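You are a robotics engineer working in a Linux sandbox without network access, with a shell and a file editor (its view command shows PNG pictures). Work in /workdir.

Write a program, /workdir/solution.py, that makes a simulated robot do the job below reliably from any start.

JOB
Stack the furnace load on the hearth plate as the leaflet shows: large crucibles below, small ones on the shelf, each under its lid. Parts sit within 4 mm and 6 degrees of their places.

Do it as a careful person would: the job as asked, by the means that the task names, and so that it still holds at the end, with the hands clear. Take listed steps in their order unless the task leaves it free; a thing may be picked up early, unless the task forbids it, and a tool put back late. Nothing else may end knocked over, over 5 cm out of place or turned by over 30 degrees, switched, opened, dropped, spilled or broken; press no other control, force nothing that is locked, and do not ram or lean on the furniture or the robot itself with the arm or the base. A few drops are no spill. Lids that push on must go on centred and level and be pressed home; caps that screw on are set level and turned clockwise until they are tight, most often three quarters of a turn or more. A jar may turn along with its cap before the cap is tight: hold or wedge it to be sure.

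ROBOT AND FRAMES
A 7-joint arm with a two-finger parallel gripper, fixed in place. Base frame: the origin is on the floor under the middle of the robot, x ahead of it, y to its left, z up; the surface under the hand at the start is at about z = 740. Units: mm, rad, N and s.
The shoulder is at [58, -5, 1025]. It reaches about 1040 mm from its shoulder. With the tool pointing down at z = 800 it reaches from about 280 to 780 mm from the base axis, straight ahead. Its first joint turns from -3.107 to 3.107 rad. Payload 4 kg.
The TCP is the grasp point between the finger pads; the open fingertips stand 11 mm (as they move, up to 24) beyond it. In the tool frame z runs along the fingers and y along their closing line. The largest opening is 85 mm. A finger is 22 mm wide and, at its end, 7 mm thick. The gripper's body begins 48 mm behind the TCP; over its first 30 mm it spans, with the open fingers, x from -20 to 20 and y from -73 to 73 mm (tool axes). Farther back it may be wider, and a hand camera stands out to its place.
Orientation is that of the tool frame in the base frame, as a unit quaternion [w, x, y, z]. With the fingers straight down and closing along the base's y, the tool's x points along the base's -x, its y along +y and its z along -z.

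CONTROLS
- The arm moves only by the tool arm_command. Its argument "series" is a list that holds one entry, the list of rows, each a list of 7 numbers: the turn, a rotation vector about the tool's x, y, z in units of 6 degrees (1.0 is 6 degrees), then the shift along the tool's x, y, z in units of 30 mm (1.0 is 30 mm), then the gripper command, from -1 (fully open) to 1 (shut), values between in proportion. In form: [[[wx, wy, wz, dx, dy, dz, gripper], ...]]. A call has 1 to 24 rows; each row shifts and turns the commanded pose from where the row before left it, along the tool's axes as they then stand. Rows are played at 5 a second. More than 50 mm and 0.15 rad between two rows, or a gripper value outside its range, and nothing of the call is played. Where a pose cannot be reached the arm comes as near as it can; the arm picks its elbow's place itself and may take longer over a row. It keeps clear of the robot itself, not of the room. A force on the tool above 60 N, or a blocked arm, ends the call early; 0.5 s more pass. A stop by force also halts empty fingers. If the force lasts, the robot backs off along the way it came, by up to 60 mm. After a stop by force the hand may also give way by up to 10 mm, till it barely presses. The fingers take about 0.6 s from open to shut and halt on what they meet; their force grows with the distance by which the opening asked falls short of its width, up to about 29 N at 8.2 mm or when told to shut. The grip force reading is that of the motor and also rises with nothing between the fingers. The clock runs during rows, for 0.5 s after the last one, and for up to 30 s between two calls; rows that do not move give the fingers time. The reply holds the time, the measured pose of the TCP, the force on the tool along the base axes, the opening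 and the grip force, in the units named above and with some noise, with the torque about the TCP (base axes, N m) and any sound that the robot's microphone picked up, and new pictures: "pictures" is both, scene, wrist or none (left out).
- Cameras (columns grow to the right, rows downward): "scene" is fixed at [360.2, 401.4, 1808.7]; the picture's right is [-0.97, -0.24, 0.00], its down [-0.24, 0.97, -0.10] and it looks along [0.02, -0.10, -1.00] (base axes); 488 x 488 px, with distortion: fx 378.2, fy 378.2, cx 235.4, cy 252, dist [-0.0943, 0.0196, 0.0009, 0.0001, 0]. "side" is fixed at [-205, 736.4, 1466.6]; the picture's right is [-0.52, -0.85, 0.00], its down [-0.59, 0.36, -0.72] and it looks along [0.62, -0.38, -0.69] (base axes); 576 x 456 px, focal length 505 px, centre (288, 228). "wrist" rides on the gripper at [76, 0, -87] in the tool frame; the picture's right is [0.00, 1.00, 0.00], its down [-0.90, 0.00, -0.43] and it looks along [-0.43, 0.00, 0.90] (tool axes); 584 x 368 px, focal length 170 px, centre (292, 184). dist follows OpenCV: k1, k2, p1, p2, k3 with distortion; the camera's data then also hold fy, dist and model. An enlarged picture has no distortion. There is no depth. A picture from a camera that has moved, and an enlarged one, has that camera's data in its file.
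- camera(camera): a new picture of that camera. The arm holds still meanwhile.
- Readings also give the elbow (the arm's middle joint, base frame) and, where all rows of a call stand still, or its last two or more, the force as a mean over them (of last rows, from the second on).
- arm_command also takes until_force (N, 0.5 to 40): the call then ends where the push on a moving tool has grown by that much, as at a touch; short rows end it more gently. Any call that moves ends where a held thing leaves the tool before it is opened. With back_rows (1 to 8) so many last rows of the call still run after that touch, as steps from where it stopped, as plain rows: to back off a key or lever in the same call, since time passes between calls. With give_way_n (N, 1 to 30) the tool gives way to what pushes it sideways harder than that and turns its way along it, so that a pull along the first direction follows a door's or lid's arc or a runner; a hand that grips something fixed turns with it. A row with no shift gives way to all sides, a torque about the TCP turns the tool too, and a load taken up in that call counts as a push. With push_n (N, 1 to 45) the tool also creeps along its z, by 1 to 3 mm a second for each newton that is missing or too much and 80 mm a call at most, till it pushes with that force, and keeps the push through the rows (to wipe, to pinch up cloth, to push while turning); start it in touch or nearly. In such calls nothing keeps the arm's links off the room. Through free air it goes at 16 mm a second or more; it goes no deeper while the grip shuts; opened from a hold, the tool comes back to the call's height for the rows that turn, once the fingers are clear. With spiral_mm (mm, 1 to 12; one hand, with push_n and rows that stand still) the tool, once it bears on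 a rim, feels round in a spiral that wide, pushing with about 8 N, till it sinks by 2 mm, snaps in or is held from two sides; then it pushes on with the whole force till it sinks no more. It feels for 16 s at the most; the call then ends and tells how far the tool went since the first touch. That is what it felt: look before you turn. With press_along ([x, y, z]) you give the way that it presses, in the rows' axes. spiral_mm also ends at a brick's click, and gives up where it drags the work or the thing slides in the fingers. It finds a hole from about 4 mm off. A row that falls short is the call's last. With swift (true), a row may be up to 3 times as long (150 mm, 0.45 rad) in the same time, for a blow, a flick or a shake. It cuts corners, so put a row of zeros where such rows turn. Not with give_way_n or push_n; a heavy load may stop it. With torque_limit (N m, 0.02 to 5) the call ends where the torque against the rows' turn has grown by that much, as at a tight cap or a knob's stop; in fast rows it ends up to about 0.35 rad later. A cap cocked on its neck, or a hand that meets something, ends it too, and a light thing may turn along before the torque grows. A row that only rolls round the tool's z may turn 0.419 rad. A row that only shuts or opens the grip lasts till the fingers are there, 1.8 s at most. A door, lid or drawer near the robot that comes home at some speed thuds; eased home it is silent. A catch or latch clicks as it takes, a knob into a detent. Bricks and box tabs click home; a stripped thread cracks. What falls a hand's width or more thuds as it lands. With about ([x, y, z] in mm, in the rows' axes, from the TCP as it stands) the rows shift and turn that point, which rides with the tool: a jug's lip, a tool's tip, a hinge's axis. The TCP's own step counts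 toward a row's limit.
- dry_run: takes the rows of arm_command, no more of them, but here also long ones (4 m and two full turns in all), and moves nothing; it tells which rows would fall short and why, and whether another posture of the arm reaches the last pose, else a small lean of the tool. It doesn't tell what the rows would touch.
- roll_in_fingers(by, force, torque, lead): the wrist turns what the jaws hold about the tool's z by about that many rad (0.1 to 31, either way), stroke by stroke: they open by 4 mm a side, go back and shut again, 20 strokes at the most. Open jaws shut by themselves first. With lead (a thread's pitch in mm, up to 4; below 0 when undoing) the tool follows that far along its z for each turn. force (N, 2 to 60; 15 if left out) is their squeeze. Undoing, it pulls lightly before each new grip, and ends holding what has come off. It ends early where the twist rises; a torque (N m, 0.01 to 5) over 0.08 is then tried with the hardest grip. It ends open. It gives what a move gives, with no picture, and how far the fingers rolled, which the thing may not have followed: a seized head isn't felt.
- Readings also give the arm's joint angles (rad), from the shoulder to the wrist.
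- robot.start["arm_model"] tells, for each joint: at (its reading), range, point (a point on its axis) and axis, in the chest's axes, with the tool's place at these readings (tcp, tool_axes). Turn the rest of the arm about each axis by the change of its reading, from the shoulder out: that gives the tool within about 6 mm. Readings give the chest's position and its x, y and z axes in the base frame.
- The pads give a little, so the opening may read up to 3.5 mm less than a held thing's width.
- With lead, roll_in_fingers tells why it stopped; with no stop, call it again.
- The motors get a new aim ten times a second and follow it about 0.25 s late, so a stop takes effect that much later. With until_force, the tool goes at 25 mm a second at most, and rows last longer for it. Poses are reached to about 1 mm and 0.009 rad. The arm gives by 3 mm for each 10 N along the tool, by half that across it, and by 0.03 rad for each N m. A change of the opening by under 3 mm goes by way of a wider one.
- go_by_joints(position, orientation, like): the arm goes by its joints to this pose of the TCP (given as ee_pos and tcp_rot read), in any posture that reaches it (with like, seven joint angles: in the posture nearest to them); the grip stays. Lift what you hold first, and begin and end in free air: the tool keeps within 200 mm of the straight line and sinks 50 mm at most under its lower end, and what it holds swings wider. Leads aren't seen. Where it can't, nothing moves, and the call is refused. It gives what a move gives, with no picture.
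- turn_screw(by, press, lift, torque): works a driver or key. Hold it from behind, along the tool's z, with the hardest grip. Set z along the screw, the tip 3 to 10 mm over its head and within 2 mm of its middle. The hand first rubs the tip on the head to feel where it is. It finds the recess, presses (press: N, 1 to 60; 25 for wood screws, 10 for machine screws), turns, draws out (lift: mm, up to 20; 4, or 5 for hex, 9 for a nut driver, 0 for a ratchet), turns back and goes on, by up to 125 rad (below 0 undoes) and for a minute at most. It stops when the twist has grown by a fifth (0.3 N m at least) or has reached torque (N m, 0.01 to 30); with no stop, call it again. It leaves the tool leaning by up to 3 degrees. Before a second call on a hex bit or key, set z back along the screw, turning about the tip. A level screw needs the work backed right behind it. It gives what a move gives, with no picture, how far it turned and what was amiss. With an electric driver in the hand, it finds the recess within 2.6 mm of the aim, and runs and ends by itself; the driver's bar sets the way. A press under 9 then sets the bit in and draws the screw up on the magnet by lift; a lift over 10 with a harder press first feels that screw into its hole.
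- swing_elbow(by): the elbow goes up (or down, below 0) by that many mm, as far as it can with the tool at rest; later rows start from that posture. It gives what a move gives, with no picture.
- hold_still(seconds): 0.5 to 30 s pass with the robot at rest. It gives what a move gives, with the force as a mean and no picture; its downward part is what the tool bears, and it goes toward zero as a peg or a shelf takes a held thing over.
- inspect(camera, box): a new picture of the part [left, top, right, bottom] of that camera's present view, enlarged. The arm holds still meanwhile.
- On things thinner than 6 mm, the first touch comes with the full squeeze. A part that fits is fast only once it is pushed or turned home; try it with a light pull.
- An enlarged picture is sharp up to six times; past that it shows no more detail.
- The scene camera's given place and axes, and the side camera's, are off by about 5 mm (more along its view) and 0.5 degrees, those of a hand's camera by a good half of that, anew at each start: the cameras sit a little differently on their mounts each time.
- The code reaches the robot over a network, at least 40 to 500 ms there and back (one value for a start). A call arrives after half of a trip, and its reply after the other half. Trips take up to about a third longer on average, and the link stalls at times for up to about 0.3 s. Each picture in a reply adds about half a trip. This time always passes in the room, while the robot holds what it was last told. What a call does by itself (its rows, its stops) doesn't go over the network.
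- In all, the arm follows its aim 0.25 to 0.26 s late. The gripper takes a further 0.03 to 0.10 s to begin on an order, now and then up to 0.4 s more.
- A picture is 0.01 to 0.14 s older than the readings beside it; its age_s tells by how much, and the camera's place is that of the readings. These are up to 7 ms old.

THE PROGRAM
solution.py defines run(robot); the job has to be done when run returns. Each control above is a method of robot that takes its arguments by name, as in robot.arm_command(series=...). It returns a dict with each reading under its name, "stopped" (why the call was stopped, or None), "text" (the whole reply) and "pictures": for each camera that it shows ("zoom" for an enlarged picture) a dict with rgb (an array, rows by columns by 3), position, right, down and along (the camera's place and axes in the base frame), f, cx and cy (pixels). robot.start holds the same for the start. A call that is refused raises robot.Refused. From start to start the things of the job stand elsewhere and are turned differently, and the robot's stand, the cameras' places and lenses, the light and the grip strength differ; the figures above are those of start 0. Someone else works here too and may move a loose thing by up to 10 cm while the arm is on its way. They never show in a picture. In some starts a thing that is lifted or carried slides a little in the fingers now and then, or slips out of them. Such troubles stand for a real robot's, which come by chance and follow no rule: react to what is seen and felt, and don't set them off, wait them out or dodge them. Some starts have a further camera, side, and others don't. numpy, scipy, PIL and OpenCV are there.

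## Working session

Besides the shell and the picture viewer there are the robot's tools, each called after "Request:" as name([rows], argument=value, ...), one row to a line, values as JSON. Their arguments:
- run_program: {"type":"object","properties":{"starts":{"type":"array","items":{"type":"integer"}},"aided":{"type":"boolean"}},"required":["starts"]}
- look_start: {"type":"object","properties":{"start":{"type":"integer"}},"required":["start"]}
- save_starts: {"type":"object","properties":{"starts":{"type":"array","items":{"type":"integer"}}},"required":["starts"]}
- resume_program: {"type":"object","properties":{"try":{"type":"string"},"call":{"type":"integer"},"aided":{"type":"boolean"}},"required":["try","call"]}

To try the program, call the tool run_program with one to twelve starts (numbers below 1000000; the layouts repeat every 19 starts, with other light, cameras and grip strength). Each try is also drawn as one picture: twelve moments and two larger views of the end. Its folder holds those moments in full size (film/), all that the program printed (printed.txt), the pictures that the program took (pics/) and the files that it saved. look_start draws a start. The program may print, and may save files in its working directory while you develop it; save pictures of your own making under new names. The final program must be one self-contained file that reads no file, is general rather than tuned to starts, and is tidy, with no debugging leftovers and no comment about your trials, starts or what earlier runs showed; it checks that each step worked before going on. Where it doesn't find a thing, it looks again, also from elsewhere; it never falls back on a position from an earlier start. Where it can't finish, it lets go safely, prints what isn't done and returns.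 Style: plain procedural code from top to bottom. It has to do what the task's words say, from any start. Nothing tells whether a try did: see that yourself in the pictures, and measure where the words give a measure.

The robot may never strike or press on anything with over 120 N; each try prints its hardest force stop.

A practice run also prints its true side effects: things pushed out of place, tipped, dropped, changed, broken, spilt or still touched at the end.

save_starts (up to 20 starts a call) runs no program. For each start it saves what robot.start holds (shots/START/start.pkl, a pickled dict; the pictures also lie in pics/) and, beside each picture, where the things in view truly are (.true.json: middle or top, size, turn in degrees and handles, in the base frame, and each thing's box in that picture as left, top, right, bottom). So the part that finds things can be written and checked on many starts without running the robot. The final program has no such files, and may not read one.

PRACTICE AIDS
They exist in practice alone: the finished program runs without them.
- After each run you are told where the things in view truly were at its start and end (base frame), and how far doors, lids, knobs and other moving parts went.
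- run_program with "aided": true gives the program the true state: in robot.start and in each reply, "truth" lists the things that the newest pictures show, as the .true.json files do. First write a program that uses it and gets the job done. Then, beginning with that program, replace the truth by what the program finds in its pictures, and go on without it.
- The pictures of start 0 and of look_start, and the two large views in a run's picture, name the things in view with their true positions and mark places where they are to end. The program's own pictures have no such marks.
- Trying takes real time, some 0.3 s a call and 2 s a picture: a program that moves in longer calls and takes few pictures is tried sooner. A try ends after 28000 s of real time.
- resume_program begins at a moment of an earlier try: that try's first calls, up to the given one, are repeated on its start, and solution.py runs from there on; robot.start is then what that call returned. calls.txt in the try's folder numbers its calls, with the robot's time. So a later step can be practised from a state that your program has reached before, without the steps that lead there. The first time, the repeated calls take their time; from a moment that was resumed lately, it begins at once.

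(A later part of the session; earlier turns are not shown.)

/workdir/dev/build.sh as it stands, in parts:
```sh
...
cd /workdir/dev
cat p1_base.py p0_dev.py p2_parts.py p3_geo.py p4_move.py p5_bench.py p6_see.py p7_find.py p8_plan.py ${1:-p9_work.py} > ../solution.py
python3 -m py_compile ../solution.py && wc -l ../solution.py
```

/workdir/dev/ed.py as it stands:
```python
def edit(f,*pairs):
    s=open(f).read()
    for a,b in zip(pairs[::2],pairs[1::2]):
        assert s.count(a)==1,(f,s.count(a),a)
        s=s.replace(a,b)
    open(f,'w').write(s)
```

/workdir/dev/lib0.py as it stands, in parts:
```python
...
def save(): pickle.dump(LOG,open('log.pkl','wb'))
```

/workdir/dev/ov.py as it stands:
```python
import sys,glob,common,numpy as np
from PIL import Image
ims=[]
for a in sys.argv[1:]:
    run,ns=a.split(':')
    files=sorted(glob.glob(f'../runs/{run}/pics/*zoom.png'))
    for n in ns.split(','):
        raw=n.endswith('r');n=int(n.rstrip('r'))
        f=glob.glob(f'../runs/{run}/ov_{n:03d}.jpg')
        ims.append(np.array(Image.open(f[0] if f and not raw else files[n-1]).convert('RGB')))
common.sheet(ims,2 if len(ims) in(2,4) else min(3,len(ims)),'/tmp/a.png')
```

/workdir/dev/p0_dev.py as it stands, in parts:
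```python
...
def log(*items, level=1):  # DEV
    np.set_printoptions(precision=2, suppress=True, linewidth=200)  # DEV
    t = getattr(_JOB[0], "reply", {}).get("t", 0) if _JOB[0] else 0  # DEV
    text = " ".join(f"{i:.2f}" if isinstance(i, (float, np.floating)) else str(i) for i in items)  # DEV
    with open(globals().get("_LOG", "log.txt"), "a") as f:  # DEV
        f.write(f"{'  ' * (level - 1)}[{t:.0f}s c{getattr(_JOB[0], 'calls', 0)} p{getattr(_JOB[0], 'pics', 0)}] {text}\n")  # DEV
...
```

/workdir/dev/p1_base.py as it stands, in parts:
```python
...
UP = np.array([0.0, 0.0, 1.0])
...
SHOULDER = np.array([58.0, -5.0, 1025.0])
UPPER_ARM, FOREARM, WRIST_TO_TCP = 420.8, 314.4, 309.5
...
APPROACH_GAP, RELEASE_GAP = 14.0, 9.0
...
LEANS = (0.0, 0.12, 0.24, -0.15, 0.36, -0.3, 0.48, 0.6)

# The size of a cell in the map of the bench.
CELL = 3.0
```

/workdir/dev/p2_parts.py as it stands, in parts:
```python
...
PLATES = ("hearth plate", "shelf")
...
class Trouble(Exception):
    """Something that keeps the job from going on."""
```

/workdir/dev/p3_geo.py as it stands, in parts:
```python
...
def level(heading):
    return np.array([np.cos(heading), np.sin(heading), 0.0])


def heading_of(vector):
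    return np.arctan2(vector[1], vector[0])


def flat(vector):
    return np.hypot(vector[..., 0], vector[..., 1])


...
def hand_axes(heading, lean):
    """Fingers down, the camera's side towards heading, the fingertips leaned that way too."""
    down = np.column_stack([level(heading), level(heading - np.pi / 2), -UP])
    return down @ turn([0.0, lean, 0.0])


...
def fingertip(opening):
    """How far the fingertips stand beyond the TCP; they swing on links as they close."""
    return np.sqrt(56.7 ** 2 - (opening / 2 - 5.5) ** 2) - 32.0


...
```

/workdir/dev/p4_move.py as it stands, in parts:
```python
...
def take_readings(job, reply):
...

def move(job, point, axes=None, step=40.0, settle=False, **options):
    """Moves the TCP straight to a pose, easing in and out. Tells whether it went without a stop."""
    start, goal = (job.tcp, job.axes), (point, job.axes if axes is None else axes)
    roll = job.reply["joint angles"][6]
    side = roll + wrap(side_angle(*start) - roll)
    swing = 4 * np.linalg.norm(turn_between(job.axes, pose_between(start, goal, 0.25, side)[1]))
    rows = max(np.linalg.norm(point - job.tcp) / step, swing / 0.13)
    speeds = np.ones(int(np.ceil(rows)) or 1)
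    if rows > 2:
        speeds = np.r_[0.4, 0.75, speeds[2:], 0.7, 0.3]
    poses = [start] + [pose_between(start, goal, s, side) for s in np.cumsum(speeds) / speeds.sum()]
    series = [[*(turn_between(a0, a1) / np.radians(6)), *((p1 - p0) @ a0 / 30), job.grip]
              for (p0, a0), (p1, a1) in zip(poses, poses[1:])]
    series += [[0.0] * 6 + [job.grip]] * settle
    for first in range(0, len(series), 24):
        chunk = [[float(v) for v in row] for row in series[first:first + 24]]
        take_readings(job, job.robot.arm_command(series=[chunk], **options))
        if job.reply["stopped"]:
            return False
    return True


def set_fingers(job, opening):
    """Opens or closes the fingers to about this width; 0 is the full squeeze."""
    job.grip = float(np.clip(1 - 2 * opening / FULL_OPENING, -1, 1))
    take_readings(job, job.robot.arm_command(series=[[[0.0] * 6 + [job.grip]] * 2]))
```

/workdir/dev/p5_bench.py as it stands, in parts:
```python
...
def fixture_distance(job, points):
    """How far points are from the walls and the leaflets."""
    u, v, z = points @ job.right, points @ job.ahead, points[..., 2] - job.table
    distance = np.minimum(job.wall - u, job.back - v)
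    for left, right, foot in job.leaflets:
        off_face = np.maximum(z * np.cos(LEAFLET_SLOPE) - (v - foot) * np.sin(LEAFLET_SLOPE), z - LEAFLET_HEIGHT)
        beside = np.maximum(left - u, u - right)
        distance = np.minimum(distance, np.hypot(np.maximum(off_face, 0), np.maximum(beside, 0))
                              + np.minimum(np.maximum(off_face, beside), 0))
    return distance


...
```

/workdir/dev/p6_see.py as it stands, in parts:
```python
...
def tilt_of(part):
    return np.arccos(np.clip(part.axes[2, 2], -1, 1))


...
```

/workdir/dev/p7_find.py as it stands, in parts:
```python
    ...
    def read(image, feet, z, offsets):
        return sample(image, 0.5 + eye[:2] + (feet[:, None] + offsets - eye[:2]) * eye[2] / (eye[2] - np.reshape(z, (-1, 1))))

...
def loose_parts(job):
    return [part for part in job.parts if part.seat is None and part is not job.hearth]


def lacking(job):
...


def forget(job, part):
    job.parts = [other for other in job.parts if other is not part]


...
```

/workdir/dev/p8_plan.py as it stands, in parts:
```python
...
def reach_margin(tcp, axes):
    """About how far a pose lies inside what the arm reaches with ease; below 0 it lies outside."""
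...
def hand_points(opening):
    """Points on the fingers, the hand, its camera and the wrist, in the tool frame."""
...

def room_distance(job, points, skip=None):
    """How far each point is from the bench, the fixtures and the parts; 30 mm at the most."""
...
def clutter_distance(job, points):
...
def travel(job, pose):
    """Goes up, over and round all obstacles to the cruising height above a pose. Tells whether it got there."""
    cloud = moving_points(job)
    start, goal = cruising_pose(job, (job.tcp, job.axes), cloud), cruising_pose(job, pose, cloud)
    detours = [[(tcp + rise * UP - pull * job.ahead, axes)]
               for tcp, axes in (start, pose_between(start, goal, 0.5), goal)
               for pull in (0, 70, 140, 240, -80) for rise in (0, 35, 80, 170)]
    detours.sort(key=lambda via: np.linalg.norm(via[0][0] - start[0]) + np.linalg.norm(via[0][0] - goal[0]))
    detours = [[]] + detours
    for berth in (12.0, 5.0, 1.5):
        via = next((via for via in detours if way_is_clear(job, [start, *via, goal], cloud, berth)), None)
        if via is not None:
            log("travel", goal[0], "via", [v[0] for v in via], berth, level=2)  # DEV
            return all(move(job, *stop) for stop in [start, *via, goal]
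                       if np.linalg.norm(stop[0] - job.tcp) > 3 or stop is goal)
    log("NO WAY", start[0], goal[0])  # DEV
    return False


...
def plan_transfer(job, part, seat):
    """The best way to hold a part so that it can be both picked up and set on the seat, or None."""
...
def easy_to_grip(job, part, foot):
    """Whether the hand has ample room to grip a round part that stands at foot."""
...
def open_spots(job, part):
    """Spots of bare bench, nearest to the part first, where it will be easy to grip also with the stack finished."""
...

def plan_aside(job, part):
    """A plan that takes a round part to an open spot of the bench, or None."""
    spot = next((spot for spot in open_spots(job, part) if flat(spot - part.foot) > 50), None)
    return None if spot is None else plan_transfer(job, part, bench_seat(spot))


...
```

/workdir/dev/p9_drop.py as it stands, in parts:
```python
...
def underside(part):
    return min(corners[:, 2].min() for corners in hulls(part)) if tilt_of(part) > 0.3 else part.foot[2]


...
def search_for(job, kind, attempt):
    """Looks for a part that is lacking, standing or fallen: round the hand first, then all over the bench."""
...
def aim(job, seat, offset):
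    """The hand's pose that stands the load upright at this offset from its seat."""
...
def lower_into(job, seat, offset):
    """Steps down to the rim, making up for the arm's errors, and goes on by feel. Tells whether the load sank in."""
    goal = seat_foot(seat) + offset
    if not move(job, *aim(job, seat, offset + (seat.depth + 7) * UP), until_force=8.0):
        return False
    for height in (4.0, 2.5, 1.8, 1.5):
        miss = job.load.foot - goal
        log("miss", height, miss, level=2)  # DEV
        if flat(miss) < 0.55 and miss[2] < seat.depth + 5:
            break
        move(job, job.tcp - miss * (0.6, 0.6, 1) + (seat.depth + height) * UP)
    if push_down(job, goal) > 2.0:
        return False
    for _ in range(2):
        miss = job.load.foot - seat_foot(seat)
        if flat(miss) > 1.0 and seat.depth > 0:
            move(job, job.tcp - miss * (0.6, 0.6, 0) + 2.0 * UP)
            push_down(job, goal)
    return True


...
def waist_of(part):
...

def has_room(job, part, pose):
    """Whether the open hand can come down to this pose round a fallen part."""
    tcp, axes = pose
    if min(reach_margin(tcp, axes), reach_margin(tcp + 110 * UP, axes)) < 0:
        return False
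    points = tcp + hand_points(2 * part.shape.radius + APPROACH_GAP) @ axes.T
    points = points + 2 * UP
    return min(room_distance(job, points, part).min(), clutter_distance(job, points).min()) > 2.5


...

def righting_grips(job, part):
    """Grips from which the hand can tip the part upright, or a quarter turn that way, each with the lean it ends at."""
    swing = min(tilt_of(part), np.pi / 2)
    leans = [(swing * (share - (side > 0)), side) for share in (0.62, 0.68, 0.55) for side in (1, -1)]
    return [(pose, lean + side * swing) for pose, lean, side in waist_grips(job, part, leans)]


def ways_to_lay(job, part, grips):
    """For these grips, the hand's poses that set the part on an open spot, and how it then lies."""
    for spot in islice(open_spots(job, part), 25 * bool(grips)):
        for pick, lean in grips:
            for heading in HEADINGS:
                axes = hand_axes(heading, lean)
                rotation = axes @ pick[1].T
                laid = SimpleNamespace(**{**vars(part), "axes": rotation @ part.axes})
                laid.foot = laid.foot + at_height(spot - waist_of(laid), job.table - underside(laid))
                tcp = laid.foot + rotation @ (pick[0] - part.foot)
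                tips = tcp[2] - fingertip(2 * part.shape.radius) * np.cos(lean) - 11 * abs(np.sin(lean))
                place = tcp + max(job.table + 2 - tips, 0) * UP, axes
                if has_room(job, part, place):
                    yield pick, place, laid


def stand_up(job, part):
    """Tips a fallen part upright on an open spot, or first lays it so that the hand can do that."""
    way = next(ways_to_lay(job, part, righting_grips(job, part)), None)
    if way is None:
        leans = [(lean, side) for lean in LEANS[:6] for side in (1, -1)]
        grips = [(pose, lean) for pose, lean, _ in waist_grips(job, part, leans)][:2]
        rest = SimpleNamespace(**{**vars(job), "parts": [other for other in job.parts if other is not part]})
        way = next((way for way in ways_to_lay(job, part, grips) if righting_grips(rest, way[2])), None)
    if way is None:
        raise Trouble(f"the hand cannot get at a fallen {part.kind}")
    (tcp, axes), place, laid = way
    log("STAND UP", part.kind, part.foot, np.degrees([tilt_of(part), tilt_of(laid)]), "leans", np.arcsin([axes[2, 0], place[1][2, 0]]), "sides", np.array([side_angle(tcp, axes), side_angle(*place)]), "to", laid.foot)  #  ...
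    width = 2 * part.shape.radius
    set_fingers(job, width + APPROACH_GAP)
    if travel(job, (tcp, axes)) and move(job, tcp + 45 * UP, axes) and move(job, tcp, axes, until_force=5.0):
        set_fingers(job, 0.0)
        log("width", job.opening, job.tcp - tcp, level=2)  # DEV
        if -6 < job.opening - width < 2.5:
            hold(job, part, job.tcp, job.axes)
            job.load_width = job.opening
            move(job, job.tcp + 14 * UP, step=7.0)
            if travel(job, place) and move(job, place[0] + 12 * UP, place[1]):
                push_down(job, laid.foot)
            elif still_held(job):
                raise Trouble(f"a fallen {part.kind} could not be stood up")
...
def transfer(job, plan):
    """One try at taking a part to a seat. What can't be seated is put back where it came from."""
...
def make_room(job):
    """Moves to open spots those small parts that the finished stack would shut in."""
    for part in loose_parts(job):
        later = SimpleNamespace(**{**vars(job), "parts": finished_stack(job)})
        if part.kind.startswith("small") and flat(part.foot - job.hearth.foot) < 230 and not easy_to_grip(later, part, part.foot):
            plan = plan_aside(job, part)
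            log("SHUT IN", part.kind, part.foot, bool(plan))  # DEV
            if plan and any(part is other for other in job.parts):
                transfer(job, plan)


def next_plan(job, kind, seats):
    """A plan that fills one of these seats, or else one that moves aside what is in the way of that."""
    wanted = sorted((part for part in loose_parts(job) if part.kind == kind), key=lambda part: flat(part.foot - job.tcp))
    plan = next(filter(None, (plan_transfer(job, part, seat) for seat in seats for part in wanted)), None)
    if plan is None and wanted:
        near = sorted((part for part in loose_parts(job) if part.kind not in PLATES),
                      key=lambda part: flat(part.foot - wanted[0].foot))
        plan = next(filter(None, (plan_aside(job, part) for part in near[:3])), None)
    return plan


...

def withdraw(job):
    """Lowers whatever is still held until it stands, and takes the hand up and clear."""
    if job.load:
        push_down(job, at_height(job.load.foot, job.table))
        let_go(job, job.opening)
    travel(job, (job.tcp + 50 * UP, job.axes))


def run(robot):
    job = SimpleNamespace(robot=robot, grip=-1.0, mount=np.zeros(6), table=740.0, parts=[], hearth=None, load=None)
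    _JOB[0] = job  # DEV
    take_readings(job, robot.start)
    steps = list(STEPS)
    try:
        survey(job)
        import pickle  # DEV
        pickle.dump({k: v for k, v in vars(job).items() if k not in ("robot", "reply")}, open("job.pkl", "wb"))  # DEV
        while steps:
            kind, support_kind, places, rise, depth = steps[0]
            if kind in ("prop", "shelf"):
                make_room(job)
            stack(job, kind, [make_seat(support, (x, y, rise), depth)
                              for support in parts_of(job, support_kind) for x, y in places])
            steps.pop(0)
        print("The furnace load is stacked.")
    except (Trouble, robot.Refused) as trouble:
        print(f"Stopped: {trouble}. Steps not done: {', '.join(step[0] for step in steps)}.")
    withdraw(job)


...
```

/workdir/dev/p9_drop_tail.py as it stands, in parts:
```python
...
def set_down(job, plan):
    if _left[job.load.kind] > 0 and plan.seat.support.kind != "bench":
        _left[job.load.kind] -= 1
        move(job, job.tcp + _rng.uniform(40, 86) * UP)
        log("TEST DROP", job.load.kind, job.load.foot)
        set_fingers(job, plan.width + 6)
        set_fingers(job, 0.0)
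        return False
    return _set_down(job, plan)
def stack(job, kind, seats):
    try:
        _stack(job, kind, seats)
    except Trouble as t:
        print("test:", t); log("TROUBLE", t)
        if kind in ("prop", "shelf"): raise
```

```bash
cd /workdir/runs; grep -E "forearm" 012_start102/log.txt | sed -n '1p;9p' | cut -c1-700; grep -l "leant" */log.txt; grep -B8 -m1 "forearm" 012_start102/log.txt | cut -c1-170; cat 012_start102/printed.txt; cd ../dev; python3 ov.py 012_start102:92,93; python3 - <<'EOF'
from PIL import Image
import glob
a=Image.open('/tmp/a.png');b=Image.open(sorted(glob.glob('/workdir/runs/012_start102/film/*'))[-1]).convert('RGB');print(b.size)
b.thumbnail((1168,700));W=Image.new('RGB',(1168,368+b.size[1]));W.paste(a,(0,0));W.paste(b,(0,368));W.save('/tmp/a.png')
EOF
```

```text
[680s c569 p117] REPLY ['width: 13.3', 'joint angles: [-0.735, 1.325, -1.236, 1.471, 0.442, 0.918, 1.038]', "joints allow a turn about the tool's z of: [5.061, -2.443]", 'the forearm leant on something, up to 54 N', 'stops so far: 1', 'stopped in row 7: the arm was blocked (forearm on something outside); the commanded pose is now the measured one']
[689s c581 p121] REPLY ['width: 13.3', 'joint angles: [-0.752, 1.51, -1.367, 1.454, 0.37, 1.005, 1.26]', "joints allow a turn about the tool's z of: [5.411, -2.269]", 'the forearm leant on something, up to 95 N', 'hardest press of base, trunk or arm so far: 73 N', 'stops so far: 9', 'stopped in row 3: the arm was blocked (forearm on something outside); the commanded pose is now the measured one']
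012_start102/log.txt
[661s c554 p114] PLAN small lid [760.79 283.96 738.91] lean 0.36 merits [12.01  5.76] headings [15. 75.] small crucible
  [663s c555 p114] travel [755.6  282.57 865.29] via [] 12.00
  [669s c560 p116] locate small lid [0.42 0.04 0.02] 0.94
  [672s c563 p116] grip at [ 0.48 -0.07 -0.88] bias [ 0.44 -0.89  0.3 ]
  [674s c564 p116] width 13.30 31.20 [-0.6  0.3  0.9]
  [674s c565 p116] travel [585.4  141.94 871.69] via [] 12.00
  [678s c568 p117] load [ 0.01 -0.08 -0.17] tilt [ 0.03 -0.19 -0.  ] y -0.08 [0.76 0.78]
  [678s c568 p117] locate small crucible [-0.   -0.03  0.02] 0.98
[680s c569 p117] REPLY ['width: 13.3', 'joint angles: [-0.735, 1.325, -1.236, 1.471, 0.442, 0.918, 1.038]', "joints allow a turn about the tool's z of: [5.061, -2.443]", 
test: the hand cannot get at a fallen small crucible
test: a small lid could not be set down
The furnace load is stacked.
(640, 400)
```

View /tmp/a.png

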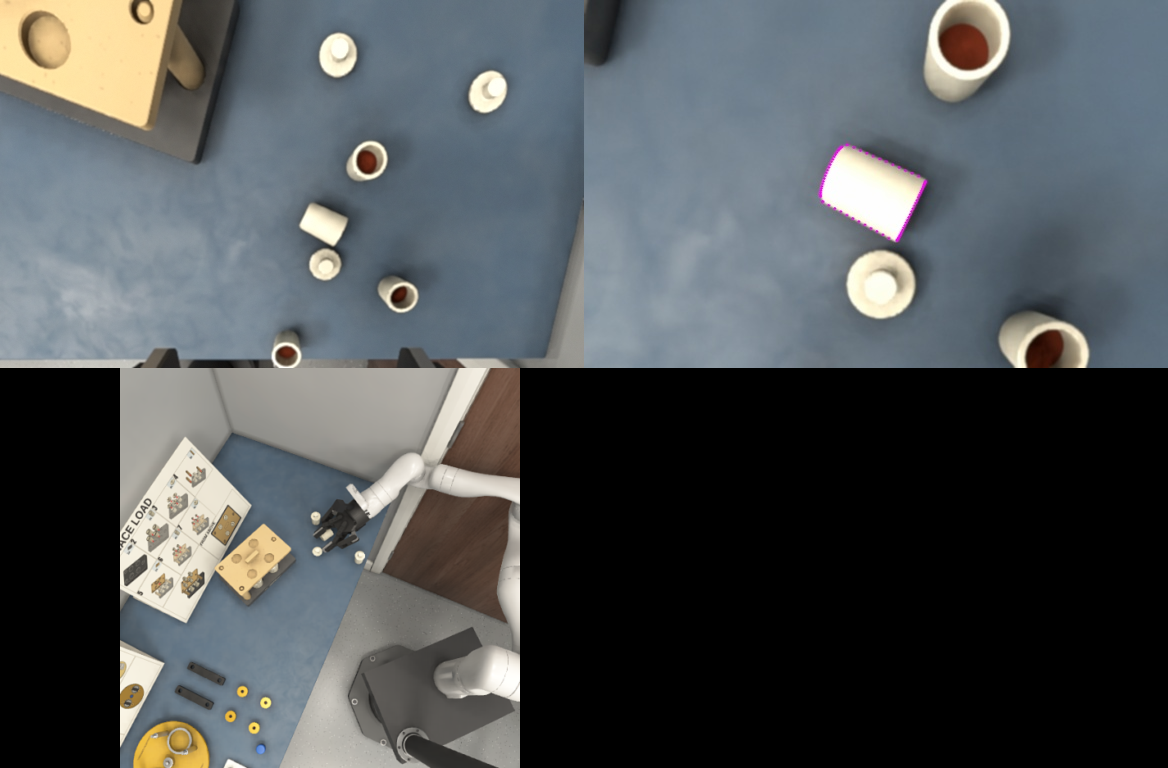

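```bash
cd /workdir/dev; python3 - <<'EOF'
from ed import edit
edit('p4_move.py','''        if job.reply["stopped"]:
            return False
    return True
''','''        if "blocked" in (job.reply["stopped"] or ""):
            job.blocks += 1
            if job.blocks > 2:
                raise Trouble("the arm is blocked")
            raise_elbow(job)
            return False
        if job.reply["stopped"]:
            return False
    return True
''','''def move(job''','''def raise_elbow(job):
    """Swings the elbow back up once it has strayed to the side, where the forearm could meet the wall."""
    arm = job.tcp - WRIST_TO_TCP * job.axes[:, 2] - SHOULDER
    astray = (np.array(job.reply["elbow"]) - SHOULDER) @ level(heading_of(arm) + np.pi / 2)
    if abs(astray) > 90:
        before = job.reply["elbow"], job.tcp  # DEV
        take_readings(job, job.robot.swing_elbow(by=float(abs(astray))))
        log("elbow", astray, "->", (np.array(job.reply["elbow"]) - SHOULDER) @ level(heading_of(arm) + np.pi / 2), "up", job.reply["elbow"][2] - before[0][2], "tcp", job.tcp - before[1], level=2)  # DEV


def move(job''')
edit('p5_bench.py','''    """How far points are from the walls and the leaflets."""''','''    """How far points are from the walls, the door frame in front of the bench and the leaflets."""''',
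'''    distance = np.minimum(job.wall - u, job.back - v)
''','''    distance = np.minimum(job.wall - u - 30 * (v < job.front + 10), job.back - v)
''')
edit('p8_plan.py','''            return all(move(job, *stop) for stop in [start, *via, goal]
                       if np.linalg.norm(stop[0] - job.tcp) > 3 or stop is goal)
''','''            for stop in [start, *via, goal]:
                if (stop is goal or np.linalg.norm(stop[0] - job.tcp) > 3) and not move(job, *stop):
                    return False
                raise_elbow(job)
            return True
''')
s=open('p9_work.py').read()
a=s.index('def has_room');b=s.index('def righting_grips')
s=s[:a]+'''def has_room(job, part, pose, gap):
    """Whether the hand, opened by gap more than a fallen part is wide, can come down to this pose."""
    tcp, axes = pose
    if min(reach_margin(tcp, axes), reach_margin(tcp + 110 * UP, axes)) < 0:
        return False
    points = tcp + hand_points(2 * part.shape.radius + gap) @ axes.T + 2 * UP
    return min(room_distance(job, points, part).min(), clutter_distance(job, points).min()) > 2.0


def waist_grips(job, part, leans, gap):
    """The poses, with these leans towards or away from its top, that grip a fallen part across its waist."""
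    slender = part.shape.height > 2 * part.shape.radius
    for lean, side in leans:
        axes = hand_axes(heading_of(side * part.axes[:, 2]), lean)
        for along in (0.0, 0.25, -0.25) if slender else (0.0,):
            waist = waist_of(part) + along * part.shape.height * part.axes[:, 2]
            overlap = min((waist[2] - underside(part) - 2 - 11 * abs(np.sin(lean))) / np.cos(lean), 10)
            pose = waist + axes[:, 2] * (overlap - fingertip(2 * part.shape.radius)), axes
            if overlap > (0 if slender else 3) and has_room(job, part, pose, gap):
                yield pose, lean, side
                break


'''+s[b:]
a=s.index('def stand_up');b=s.index('    (tcp, axes), place, laid = way')
s=s[:a]+'''def plan_righting(job, part, gap):
    """A way to tip a fallen part upright on an open spot, or else to lay it there so that the hand can do that."""
    leans = [(lean, side) for lean in LEANS for side in (1, -1)]
    turning_grips = [(pose, lean) for pose, lean, _ in islice(waist_grips(job, part, leans, gap), 2)]
    rest = SimpleNamespace(**{**vars(job), "parts": [other for other in job.parts if other is not part]})
    return (next(ways_to_lay(job, part, righting_grips(job, part, gap)), None)
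            or next((way for way in ways_to_lay(job, part, turning_grips) if righting_grips(rest, way[2], APPROACH_GAP)), None))


def stand_up(job, part):
    """One move towards getting a fallen part upright. False if the hand cannot get at it."""
    gap, way = next(((gap, way) for gap in (APPROACH_GAP, 7.0) if (way := plan_righting(job, part, gap))), (0, None))
    if way is None:
        return False
'''+s[b:]
a=s.index('def next_plan');b=s.index('def withdraw')
s=s[:a]+'''def work_on(job, kind, seats):
    """Takes a part of this kind to a seat, or else stands one up, or else clears the way to one."""
    wanted = sorted((part for part in loose_parts(job) if part.kind == kind), key=lambda part: flat(part.foot - job.tcp))
    standing = [part for part in loose_parts(job) if tilt_of(part) < FALLEN]
    plan = next(filter(None, (plan_transfer(job, part, seat) for seat in seats for part in wanted
                              if tilt_of(part) < FALLEN)), None)
    if plan is None and wanted and not any(stand_up(job, part) for part in wanted if tilt_of(part) >= FALLEN):
        near = sorted((part for part in standing if part.kind not in PLATES), key=lambda p: flat(p.foot - wanted[0].foot))
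        plan = next(filter(None, (plan_aside(job, part, wanted[0]) for part in near
                                  if flat(part.foot - wanted[0].foot) < 130)), None)
    if plan:
        transfer(job, plan)


def stack(job, kind, seats):
    """Fetches parts of one kind until all these seats are filled."""
    attempt = 0
    while free := [seat for seat in seats if all(part.seat is not seat for part in job.parts)]:
        if attempt > 2 * len(seats) + 8:
            raise Trouble(f"not every {kind} could be put in its place")
        if kind in lacking(job):
            search_for(job, kind, attempt)
        work_on(job, kind, free)
        attempt += 1


'''+s[b:]
open('p9_work.py','w').write(s)
edit('p9_work.py','def righting_grips(job, part):','def righting_grips(job, part, gap):',
'waist_grips(job, part, leans)]','waist_grips(job, part, leans, gap)]',
'if has_room(job, part, place):','if has_room(job, part, place, APPROACH_GAP):',
'''    set_fingers(job, width + APPROACH_GAP)
    if travel(job, (tcp''','''    set_fingers(job, width + gap)
    if travel(job, (tcp''',
'''    set_fingers(job, width + APPROACH_GAP)
    move(job, job.tcp + (part.shape.height + 10) * UP, step=15.0)
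    forget(job, part)
''','''    set_fingers(job, width + gap)
    move(job, job.tcp + (part.shape.height + 10) * UP, step=15.0)
    forget(job, part)
    return True
''','tilt_of(part) > 0.3 else','tilt_of(part) >= FALLEN else',
'plan = plan_aside(job, part)','plan = plan_aside(job, part, part)',
'hearth=None, load=None)','hearth=None, load=None, blocks=0)',
'''if part.kind.startswith("small") and flat(part.foot - job.hearth.foot) < 230 and not easy_to_grip(later, part, part.foot):
''','''if (part.kind.startswith("small") and tilt_of(part) < FALLEN and flat(part.foot - job.hearth.foot) < 230
                and not easy_to_grip(later, part, part.foot)):
''')
edit('p8_plan.py','''def plan_aside(job, part):
    """A plan that takes a round part to an open spot of the bench, or None."""
    spot = next((spot for spot in open_spots(job, part) if flat(spot - part.foot) > 50), None)
''','''def plan_aside(job, part, away_from):
    """A plan that takes a round part to an open spot of the bench, well away from a given part, or None."""
    spot = next((spot for spot in open_spots(job, part) if flat(spot - away_from.foot) > 130), None)
''')
edit('p1_base.py','''# The size of a cell''','''# A part that is tilted further than this has fallen over.
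FALLEN = 0.3

# The size of a cell''')
edit('p9_work.py','''    if not move(job, *aim(job, seat, offset + (seat.depth + 7) * UP), until_force=8.0):''','''    if not move(job, *aim(job, seat, offset + (seat.depth + 7) * UP), until_force=8.0):''')
EOF
sed -i 's/_left = .*/_left = {"large crucible": 2, "large lid": 0, "prop": 2, "shelf": 1, "small crucible": 2, "small lid": 0}/; s/_rng.uniform(40, 86)/_rng.uniform(75, 95)/; s/if kind in ("prop", "shelf"): raise/raise/' p9_drop_tail.py
cat p9_work.py p9_drop_tail.py > p9_drop.py; ./build.sh p9_drop.py; python3 st.py 012 | grep -E "seated|load sup|locate pick"
```

```text
1590 ../solution.py
load sup large crucible                            n= 32 [0.74 0.79 0.9  0.95 0.97]
load sup large lid                                 n= 32 [0.81 0.86 0.9  0.95 0.95]
load sup prop                                      n= 24 [0.82 0.87 0.94 0.97 1.  ]
load sup shelf                                     n=  8 [0.94 0.95 0.98 1.   1.  ]
load sup small crucible                            n= 24 [0.88 0.91 0.94 0.98 1.  ]
load sup small lid                                 n= 37 [0.78 0.8  0.91 0.96 0.98]
locate pick large crucible / large crucible        n= 20 [0.95 0.95 0.96 0.98 0.98]
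locate pick large lid / large lid                  n= 25 [0.01 0.62 0.93 0.99 1.  ]
locate pick prop / prop                            n= 16 [0.9  0.91 0.94 0.99 0.99]
locate pick shelf / shelf                          n=  5 [0.79 0.8  0.99 0.99 0.99]
locate pick small crucible / small crucible        n= 16 [0.92 0.93 0.96 0.99 1.  ]
locate pick small lid / small lid                  n= 24 [0.77 0.77 0.82 0.91 0.94]
seated dz large crucible                           n= 16 [-0.13 -0.07  0.09  0.32  0.38]
seated dz large lid                                n= 16 [-1.85 -1.61 -0.14  0.16  0.24]
seated dz prop                                     n= 12 [0.03 0.04 0.52 0.9  0.99]
seated dz shelf                                    n=  4 [-0.91 -0.9  -0.84 -0.79 -0.78]
seated dz small crucible                           n= 12 [-3.4  -1.3   0.6   0.8   0.82]
seated dz small lid                                n= 15 [-2.59 -1.48 -0.31  0.93  1.1 ]
seated sup large crucible                          n= 16 [0.9  0.92 0.96 1.   1.  ]
seated sup large lid                               n= 16 [0.73 0.73 0.83 0.93 0.94]
seated sup prop                                    n= 12 [0.82 0.83 0.94 1.   1.  ]
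seated sup shelf                                   n=  4 [0.92 0.93 0.99 1.   1.  ]
seated sup small crucible                          n= 12 [0.73 0.78 0.88 0.91 0.93]
seated sup small lid                               n= 15 [0.65 0.66 0.72 0.84 0.84]
seated tilt large crucible                         n= 16 [0.01 0.02 0.08 0.21 0.28]
seated tilt large lid                              n= 16 [0.04 0.05 0.28 1.13 1.36]
seated tilt prop                                   n= 12 [0.03 0.04 0.35 0.52 0.56]
seated tilt shelf                                  n=  4 [0.16 0.16 0.23 0.33 0.33]
seated tilt small crucible                         n= 12 [0.01 0.02 0.1  2.13 4.41]
seated tilt small lid                              n= 15 [0.21 0.21 1.95 3.1  3.22]
seated xy large crucible                           n= 16 [0.09 0.18 0.76 1.24 1.47]
seated xy large lid                                n= 16 [0.22 0.25 0.58 1.24 1.46]
seated xy prop                                     n= 12 [0.08 0.14 0.53 0.9  0.9 ]
seated xy shelf                                    n=  4 [0.15 0.21 0.56 1.   1.07]
seated xy small crucible                           n= 12 [0.27 0.31 0.77 1.32 1.42]
seated xy small lid                                n= 15 [0.28 0.3  0.78 1.12 1.15]
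```

Request:
run_program(starts=[121,136,112,122])

```text
start 121: the program ran to its end; ended at 987 s after 723 calls; force stops 0; side effects: none; picture: runs/013_start121/film.png
truly, at the start (base frame, mm): hearth plate middle [555.0, 392.0, 750.0], turned -65.0 degrees; furnace shelf middle [425.0, 266.0, 754.0], turned -53.0 degrees; shelf prop middle [458.0, 601.0, 782.0], turned 54.0 degrees; shelf prop middle [417.0, 507.0, 782.0], turned 12.0 degrees; shelf prop middle [723.0, 326.0, 782.0], turned -177.0 degrees; large crucible middle [319.0, 378.0, 760.0], turned -88.0 degrees; large crucible lid middle [359.0, 450.0, 750.0], turned -64.0 degrees; large crucible middle [231.0, 458.0, 760.0], turned 129.0 degrees; large crucible lid middle [221.0, 381.0, 750.0], turned 54.0 degrees; large crucible middle [332.0, 519.0, 760.0], turned -71.0 degrees; large crucible lid middle [133.0, 469.0, 750.0], turned -130.0 degrees; large crucible middle [363.0, 581.0, 760.0], turned 49.0 degrees; large crucible lid middle [493.0, 547.0, 750.0], turned -50.0 degrees; small crucible middle [473.0, 97.0, 758.0], turned -134.0 degrees; small crucible lid middle [558.0, 129.0, 750.0], turned -115.0 degrees; small crucible middle [642.0, 170.0, 758.0], turned -51.0 degrees
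truly, at the end (base frame, mm): hearth plate middle [555.0, 392.0, 750.0], turned -65.0 degrees; furnace shelf middle [556.0, 392.0, 840.0], turned -65.0 degrees; shelf prop middle [560.0, 483.0, 794.0], turned 54.0 degrees; shelf prop middle [483.0, 447.0, 794.0], turned -33.0 degrees; shelf prop middle [588.0, 319.0, 794.0], turned -177.0 degrees; large crucible middle [571.0, 434.0, 772.0], turned -100.0 degrees; large crucible lid middle [598.0, 376.0, 796.0], turned -94.0 degrees; large crucible middle [540.0, 349.0, 772.0], turned 114.0 degrees; large crucible lid middle [513.0, 407.0, 796.0], turned 39.0 degrees; large crucible middle [597.0, 376.0, 772.0], turned -70.0 degrees; large crucible lid middle [572.0, 434.0, 796.0], turned -160.0 degrees; large crucible middle [513.0, 407.0, 772.0], turned 34.0 degrees; large crucible lid middle [540.0, 350.0, 796.0], turned -95.0 degrees; small crucible middle [514.0, 408.0, 849.0], turned -118.0 degrees; small crucible lid middle [514.0, 408.0, 871.0], turned -85.0 degrees; small crucible middle [599.0, 377.0, 849.0], turned -36.0 degrees
The furnace load is stacked.

start 136: the program ran to its end; ended at 456 s after 352 calls; force stops 0; side effects: none; picture: runs/013_start136/film.png
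truly, at the start (base frame, mm): hearth plate middle [405.0, 468.0, 750.0], turned -45.0 degrees; furnace shelf middle [298.0, 378.0, 754.0], turned -45.0 degrees; shelf prop middle [520.0, 387.0, 782.0], turned 168.0 degrees; shelf prop middle [375.0, 274.0, 782.0], turned 129.0 degrees; shelf prop middle [488.0, 556.0, 782.0], turned 74.0 degrees; large crucible middle [178.0, 454.0, 760.0], turned 43.0 degrees; large crucible lid middle [196.0, 557.0, 750.0], turned 64.0 degrees; large crucible middle [227.0, 662.0, 760.0], turned 179.0 degrees; large crucible lid middle [375.0, 643.0, 750.0], turned -103.0 degrees; large crucible middle [287.0, 618.0, 760.0], turned -58.0 degrees; large crucible lid middle [38.0, 570.0, 750.0], turned -45.0 degrees; large crucible middle [296.0, 734.0, 760.0], turned -8.0 degrees; large crucible lid middle [129.0, 522.0, 750.0], turned 3.0 degrees; small crucible middle [525.0, 299.0, 758.0], turned -151.0 degrees; small crucible lid middle [692.0, 338.0, 750.0], turned 33.0 degrees; small crucible middle [742.0, 457.0, 758.0], turned -82.0 degrees
truly, at the end (base frame, mm): hearth plate middle [405.0, 468.0, 750.0], turned -45.0 degrees; furnace shelf middle [298.0, 378.0, 754.0], turned -45.0 degrees; shelf prop middle [379.0, 554.0, 794.0], turned -146.0 degrees; shelf prop middle [462.0, 411.0, 794.0], turned 128.0 degrees; shelf prop middle [528.0, 524.0, 751.0], turned 52.0 degrees; large crucible middle [360.0, 468.0, 772.0], turned 27.0 degrees; large crucible lid middle [406.0, 424.0, 796.0], turned 33.0 degrees; large crucible middle [450.0, 467.0, 772.0], turned 180.0 degrees; large crucible lid middle [450.0, 468.0, 796.0], turned -119.0 degrees; large crucible middle [404.0, 513.0, 772.0], turned -88.0 degrees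; large crucible lid middle [405.0, 514.0, 796.0], turned -76.0 degrees; large crucible middle [405.0, 423.0, 772.0], turned -98.0 degrees; large crucible lid middle [360.0, 469.0, 796.0], turned -13.0 degrees; small crucible middle [525.0, 299.0, 758.0], turned -151.0 degrees; small crucible lid middle [692.0, 338.0, 750.0], turned 33.0 degrees; small crucible middle [742.0, 457.0, 758.0], turned -82.0 degrees
test: not every prop could be put in its place
Stopped: not every prop could be put in its place. Steps not done: prop, shelf, small crucible, small lid.

start 112: the program ran to its end; ended at 634 s after 526 calls; force stops 0; side effects: none; picture: runs/013_start112/film.png
truly, at the start (base frame, mm): hearth plate middle [585.0, -7.0, 750.0], turned -85.0 degrees; furnace shelf middle [415.0, 20.0, 754.0], turned -85.0 degrees; shelf prop middle [635.0, 211.0, 782.0], turned -20.0 degrees; shelf prop middle [566.0, -189.0, 782.0], turned -54.0 degrees; shelf prop middle [664.0, -317.0, 782.0], turned -19.0 degrees; large crucible middle [402.0, 169.0, 760.0], turned 3.0 degrees; large crucible lid middle [374.0, 318.0, 750.0], turned -102.0 degrees; large crucible middle [462.0, 244.0, 760.0], turned 16.0 degrees; large crucible lid middle [371.0, 244.0, 750.0], turned 158.0 degrees; large crucible middle [557.0, 145.0, 760.0], turned -66.0 degrees; large crucible lid middle [544.0, 212.0, 750.0], turned -168.0 degrees; large crucible middle [741.0, 276.0, 760.0], turned 35.0 degrees; large crucible lid middle [697.0, 200.0, 750.0], turned -56.0 degrees; small crucible middle [407.0, -225.0, 758.0], turned -75.0 degrees; small crucible lid middle [518.0, -258.0, 750.0], turned -81.0 degrees; small crucible middle [657.0, -263.0, 758.0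], turned -114.0 degrees
truly, at the end (base frame, mm): hearth plate middle [585.0, -7.0, 750.0], turned -85.0 degrees; furnace shelf middle [416.0, 22.0, 754.0], turned -85.0 degrees; shelf prop middle [620.0, 76.0, 794.0], turned 11.0 degrees; shelf prop middle [593.0, -86.0, 794.0], turned -53.0 degrees; shelf prop middle [538.0, 69.0, 794.0], turned -34.0 degrees; large crucible middle [619.0, -37.0, 772.0], turned -72.0 degrees; large crucible lid middle [615.0, 26.0, 796.0], turned -146.0 degrees; large crucible middle [550.0, 22.0, 772.0], turned -14.0 degrees; large crucible lid middle [620.0, -37.0, 796.0], turned 113.0 degrees; large crucible middle [615.0, 27.0, 772.0], turned -76.0 degrees; large crucible lid middle [556.0, -43.0, 796.0], turned 162.0 degrees; large crucible middle [556.0, -42.0, 772.0], turned 80.0 degrees; large crucible lid middle [551.0, 22.0, 796.0], turned -72.0 degrees; small crucible middle [407.0, -225.0, 758.0], turned -75.0 degrees; small crucible lid middle [518.0, -258.0, 750.0], turned -81.0 degrees; small crucible middle [657.0, -263.0, 758.0], turned -114.0 degrees
test: not every shelf could be put in its place
Stopped: not every shelf could be put in its place. Steps not done: shelf, small crucible, small lid.

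start 122: the program ran to its end; ended at 1016 s after 755 calls; force stops 0; side effects: none; picture: runs/013_start122/film.png
truly, at the start (base frame, mm): hearth plate middle [460.0, 360.0, 750.0], turned -39.0 degrees; furnace shelf middle [342.0, 263.0, 754.0], turned -46.0 degrees; shelf prop middle [441.0, 547.0, 782.0], turned 23.0 degrees; shelf prop middle [366.0, 519.0, 782.0], turned -111.0 degrees; shelf prop middle [508.0, 469.0, 782.0], turned 6.0 degrees; large crucible middle [169.0, 392.0, 760.0], turned 157.0 degrees; large crucible lid middle [272.0, 407.0, 750.0], turned 98.0 degrees; large crucible middle [195.0, 471.0, 760.0], turned -101.0 degrees; large crucible lid middle [32.0, 491.0, 750.0], turned -46.0 degrees; large crucible middle [314.0, 461.0, 760.0], turned 51.0 degrees; large crucible lid middle [365.0, 687.0, 750.0], turned -159.0 degrees; large crucible middle [394.0, 579.0, 760.0], turned 154.0 degrees; large crucible lid middle [262.0, 536.0, 750.0], turned -21.0 degrees; small crucible middle [624.0, 143.0, 758.0], turned -65.0 degrees; small crucible lid middle [592.0, 185.0, 750.0], turned 22.0 degrees; small crucible middle [600.0, 13.0, 758.0], turned -57.0 degrees
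truly, at the end (base frame, mm): hearth plate middle [460.0, 360.0, 750.0], turned -39.0 degrees; furnace shelf middle [460.0, 360.0, 840.0], turned -39.0 degrees; shelf prop middle [522.0, 309.0, 794.0], turned 2.0 degrees; shelf prop middle [425.0, 444.0, 794.0], turned -65.0 degrees; shelf prop middle [370.0, 378.0, 794.0], turned 65.0 degrees; large crucible middle [465.0, 315.0, 772.0], turned 97.0 degrees; large crucible lid middle [415.0, 358.0, 796.0], turned 83.0 degrees; large crucible middle [415.0, 357.0, 772.0], turned -134.0 degrees; large crucible lid middle [455.0, 406.0, 796.0], turned -92.0 degrees; large crucible middle [455.0, 405.0, 772.0], turned 44.0 degrees; large crucible lid middle [466.0, 316.0, 796.0], turned -144.0 degrees; large crucible middle [505.0, 364.0, 772.0], turned 61.0 degrees; large crucible lid middle [505.0, 365.0, 796.0], turned -52.0 degrees; small crucible middle [415.0, 357.0, 849.0], turned -30.0 degrees; small crucible lid middle [464.0, 315.0, 871.0], turned 53.0 degrees; small crucible middle [456.0, 405.0, 849.0], turned -16.0 degrees
The furnace load is stacked.
```

```bash
cd /workdir/runs; for s in 121 136 112 122; do d=$(ls -d *_start$s | tail -1); echo "== $d elbow calls: $(grep -c '] elbow' $d/log.txt)"; grep "] elbow" $d/log.txt | head -3; grep -E "TEST|TROUBLE|fallen|STAND|PUT BACK|PICK FAILED|NOT SEATED|NO WAY|SHUT IN|gone|stopped in" $d/log.txt | sed 's/REPLY.*\(stopped in.\{60\}\).*/\1/' | cut -c1-170 | head -24; done
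```

```text
== 013_start121 elbow calls: 4
  [36s c22 p10] elbow 91.31 -> 50.71 up 18.10 tcp [-0.1 -0.4 -0.1]
  [556s c394 p79] elbow 124.13 -> 40.09 up 50.70 tcp [-0.1  0.1  0. ]
  [591s c415 p82] elbow -91.23 -> -50.79 up 18.30 tcp [-0.6 -0.3  0.2]
[79s c40 p16] TEST DROP large crucible [316.74 380.84 832.66]
[104s c60 p19] TEST DROP large crucible [318.44 381.66 843.2 ]
[389s c283 p62] TEST DROP prop [415.04 507.05 834.07]
[414s c303 p65] TEST DROP prop [415.43 508.   830.26]
[429s c314 p67] fallen prop [482.44 565.42 739.83] [(0.99, 90, -15), (0.98, 90, -15), (0.98, 90, -15), (0.74, 92, 165), (0.74, 92, 165)]
[496s c364 p77] STAND UP prop [443.54 575.61 750.54] [90. 90.] leans [0.12 0.12] sides [-1.2   1.08] to [407.78 495.83 750.93]
[532s c383 p79] fallen prop [387.7  531.01 739.83] [(0.97, 90, 120), (0.97, 90, 120), (0.76, 91, -60), (0.74, 92, -60), (0.72, 91, 122)]
[532s c383 p79] STAND UP prop [407.33 496.7  750.77] [90.33  0.33] leans [-0.5   1.07] sides [ 1.1  -1.52] to [408.19 508.89 739.83]
[618s c437 p87] TEST DROP shelf [424.34 266.88 841.69]
[681s c484 p95] TEST DROP small crucible [567.8  189.29 834.72]
[706s c504 p98] TEST DROP small crucible [567.56 190.29 830.13]
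== 013_start136 elbow calls: 3
  [30s c18 p8] elbow 99.81 -> 2.06 up 24.30 tcp [0.  0.  0.1]
  [39s c23 p10] elbow -114.23 -> -33.94 up 30.90 tcp [0.1 0.2 0.2]
  [213s c153 p35] elbow 105.37 -> 24.97 up 21.80 tcp [ 0.5 -0.1  0.2]
[70s c37 p14] TEST DROP large crucible [288.22 618.87 840.91]
[94s c57 p17] TEST DROP large crucible [295.48 607.85 829.71]
[354s c272 p60] TEST DROP prop [487.25 554.75 837.34]
[368s c283 p62] fallen prop [526.48 526.24 740.03] [(0.99, 90, -38), (0.98, 90, -38), (0.75, 92, 141), (0.75, 92, 141), (0.61, 90, -42)]
[384s c295 p64] TEST DROP prop [519.41 385.68 839.75]
[454s c351 p75] TROUBLE not every prop could be put in its place
== 013_start112 elbow calls: 1
  [30s c19 p8] elbow 93.41 -> 66.72 up 6.90 tcp [0.2 0.7 0.1]
[69s c37 p14] TEST DROP large crucible [555.91 146.62 836.35]
[92s c57 p17] TEST DROP large crucible [549.87 159.4  843.66]
[352s c272 p60] TEST DROP prop [635.   211.65 848.29]
[377s c292 p63] TEST DROP prop [635.05 212.77 843.05]
[392s c304 p65] gone prop [494.6  317.56 739.87]
[501s c392 p83] PICK FAILED
[515s c405 p86] PICK FAILED
[528s c418 p89] PICK FAILED
[540s c431 p92] PICK FAILED
[553s c444 p95] PICK FAILED
[566s c457 p98] PICK FAILED
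[579s c470 p101] PICK FAILED
[591s c483 p104] PICK FAILED
[604s c496 p107] PICK FAILED
[616s c509 p110] PICK FAILED
[630s c522 p113] PICK FAILED
[632s c525 p114] TROUBLE not every shelf could be put in its place
== 013_start122 elbow calls: 4
  [34s c22 p10] elbow 106.73 -> 22.67 up 17.90 tcp [1.  0.4 0. ]
  [43s c27 p12] elbow -93.48 -> -65.88 up 8.80 tcp [ 0.  -0.2 -0.1]
  [844s c622 p115] elbow 233.25 -> 21.15 up 117.80 tcp [ 0.   0.3 -0.4]
[78s c41 p16] TEST DROP large crucible [313.99 459.08 839.68]
[102s c61 p19] TEST DROP large crucible [328.61 454.45 846.9 ]
[390s c293 p62] TEST DROP prop [506.22 471.12 827.31]
[403s c304 p64] fallen prop [548.45 445.71 738.88] [(0.99, 90, -34), (0.99, 90, -34), (0.99, 90, -34), (0.74, 92, 146), (0.74, 92, 146)]
[420s c316 p66] TEST DROP prop [439.02 547.65 840.25]
[493s c374 p77] STAND UP prop [515.53 467.8  749.58] [89.81 89.81] leans [0. 0.] sides [-1.35 -1.04] to [301.19 476.78 749.97]
[525s c394 p79] fallen prop [340.04 478.44 738.88] [(0.98, 90, 0), (0.97, 90, 0), (0.74, 92, -180), (0.72, 90, 3), (0.61, 91, -179)]
[525s c394 p79] STAND UP prop [299.16 478.13 749.72] [89.97  0.  ] leans [-0.6   0.97] sides [-1.06 -1.92] to [300.   476.78 738.88]
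[609s c447 p87] TEST DROP shelf [342.   261.62 837.07]
[670s c494 p95] TEST DROP small crucible [497.6  145.51 841.32]
[683s c505 p97] fallen small crucible [505.48 108.78 738.88] [(0.99, 88, -70), (0.99, 88, -71), (0.99, 87, -71), (0.99, 87, -71), (0.7, 91, 109)]
[700s c517 p99] TEST DROP small crucible [598.89  13.12 834.97]
[819s c612 p115] STAND UP small crucible [499.57 125.22 751.09] [87.44  0.  ] leans [-0.49  1.04] sides [-1.48 -1.36] to [471.83 114.03 738.88]
```

```bash
cd /workdir/runs; grep -v spot 013_start112/log.txt | grep -A12 -m1 "PLAN shelf" | cut -c1-420; grep -B3 -A3 "gone prop" 013_start112/log.txt | cut -c1-150; grep "found prop" 013_start112/log.txt;  cd ../dev; python3 ov.py 013_start112:82,83 013_start136:61,62
```

```text
[490s c382 p81] PLAN shelf [415.04  19.56 739.87] lean 0.00 merits [11.24 12.04] headings [5.36 4.65] hearth plate
  [492s c383 p81] travel [415.04  19.56 860.21] via [] 12.00
  [496s c387 p83] locate shelf [ 0.05  0.08 -0.52] 0.99
  [499s c390 p83] grip at [ 0.41  0.27 -0.03] bias [-0.37 -0.4   0.2 ]
  [500s c391 p83] width 43.90 27.00 [-0.1 -0.8  2.1]
[501s c392 p83] PICK FAILED
  [501s c392 p83] travel [415.7   20.   860.63] via [] 12.00
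[504s c395 p84] plate shelf [414.76  19.59 739.32] 0.87 [np.float64(1.0), np.float64(0.8012820512820513)]
[504s c395 p84] PLAN shelf [414.76  19.59 739.87] lean 0.00 merits [11.24 12.04] headings [5.22 4.65] hearth plate
  [506s c396 p84] travel [414.76  19.59 860.4 ] via [] 12.00
  [508s c400 p86] locate shelf [ 0.2   0.12 -0.47] 0.98
  [511s c403 p86] grip at [-0.53 -0.18 -0.06] bias [-0.39 -0.46 -0.03]
  [513s c404 p86] width 44.20 26.80 [ 0.1 -1.2  1.6]
[388s c301 p64] found prop [494.6  317.56 739.87] 0.29
[388s c301 p64] PLAN prop [494.6  317.56 739.87] lean 0.00 merits [12.02 11.65] headings [30. 45.] hearth plate
  [390s c302 p64] travel [494.6  317.56 863.13] via [] 12.00
[392s c304 p65] gone prop [494.6  317.56 739.87]
  [392s c304 p65] travel [493.5 317.3 863.3] via [] 12.00
  [394s c306 p65] travel [432.52 317.03 940.95] via [] 12.00
  [397s c308 p66] spot prop [636.7  211.25 739.87] 0.65 1.00
[41s c26 p12] found prop [ 567.93 -190.85  740.  ] 0.50
[41s c26 p12] found prop [ 664.43 -320.26  740.  ] 0.48
[41s c26 p12] found prop [635.46 209.15 740.  ] 0.46
[41s c26 p12] found prop [ 566.01 -189.75  739.87] 0.52
[41s c26 p12] found prop [ 663.7  -318.51  739.87] 0.45
[41s c26 p12] found prop [634.96 210.79 739.87] 0.45
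[364s c281 p61] found prop [635.25 211.76 739.87] 0.33
[388s c301 p64] found prop [494.6  317.56 739.87] 0.29
[397s c308 p66] found prop [635.79 211.98 739.87] 0.65
```

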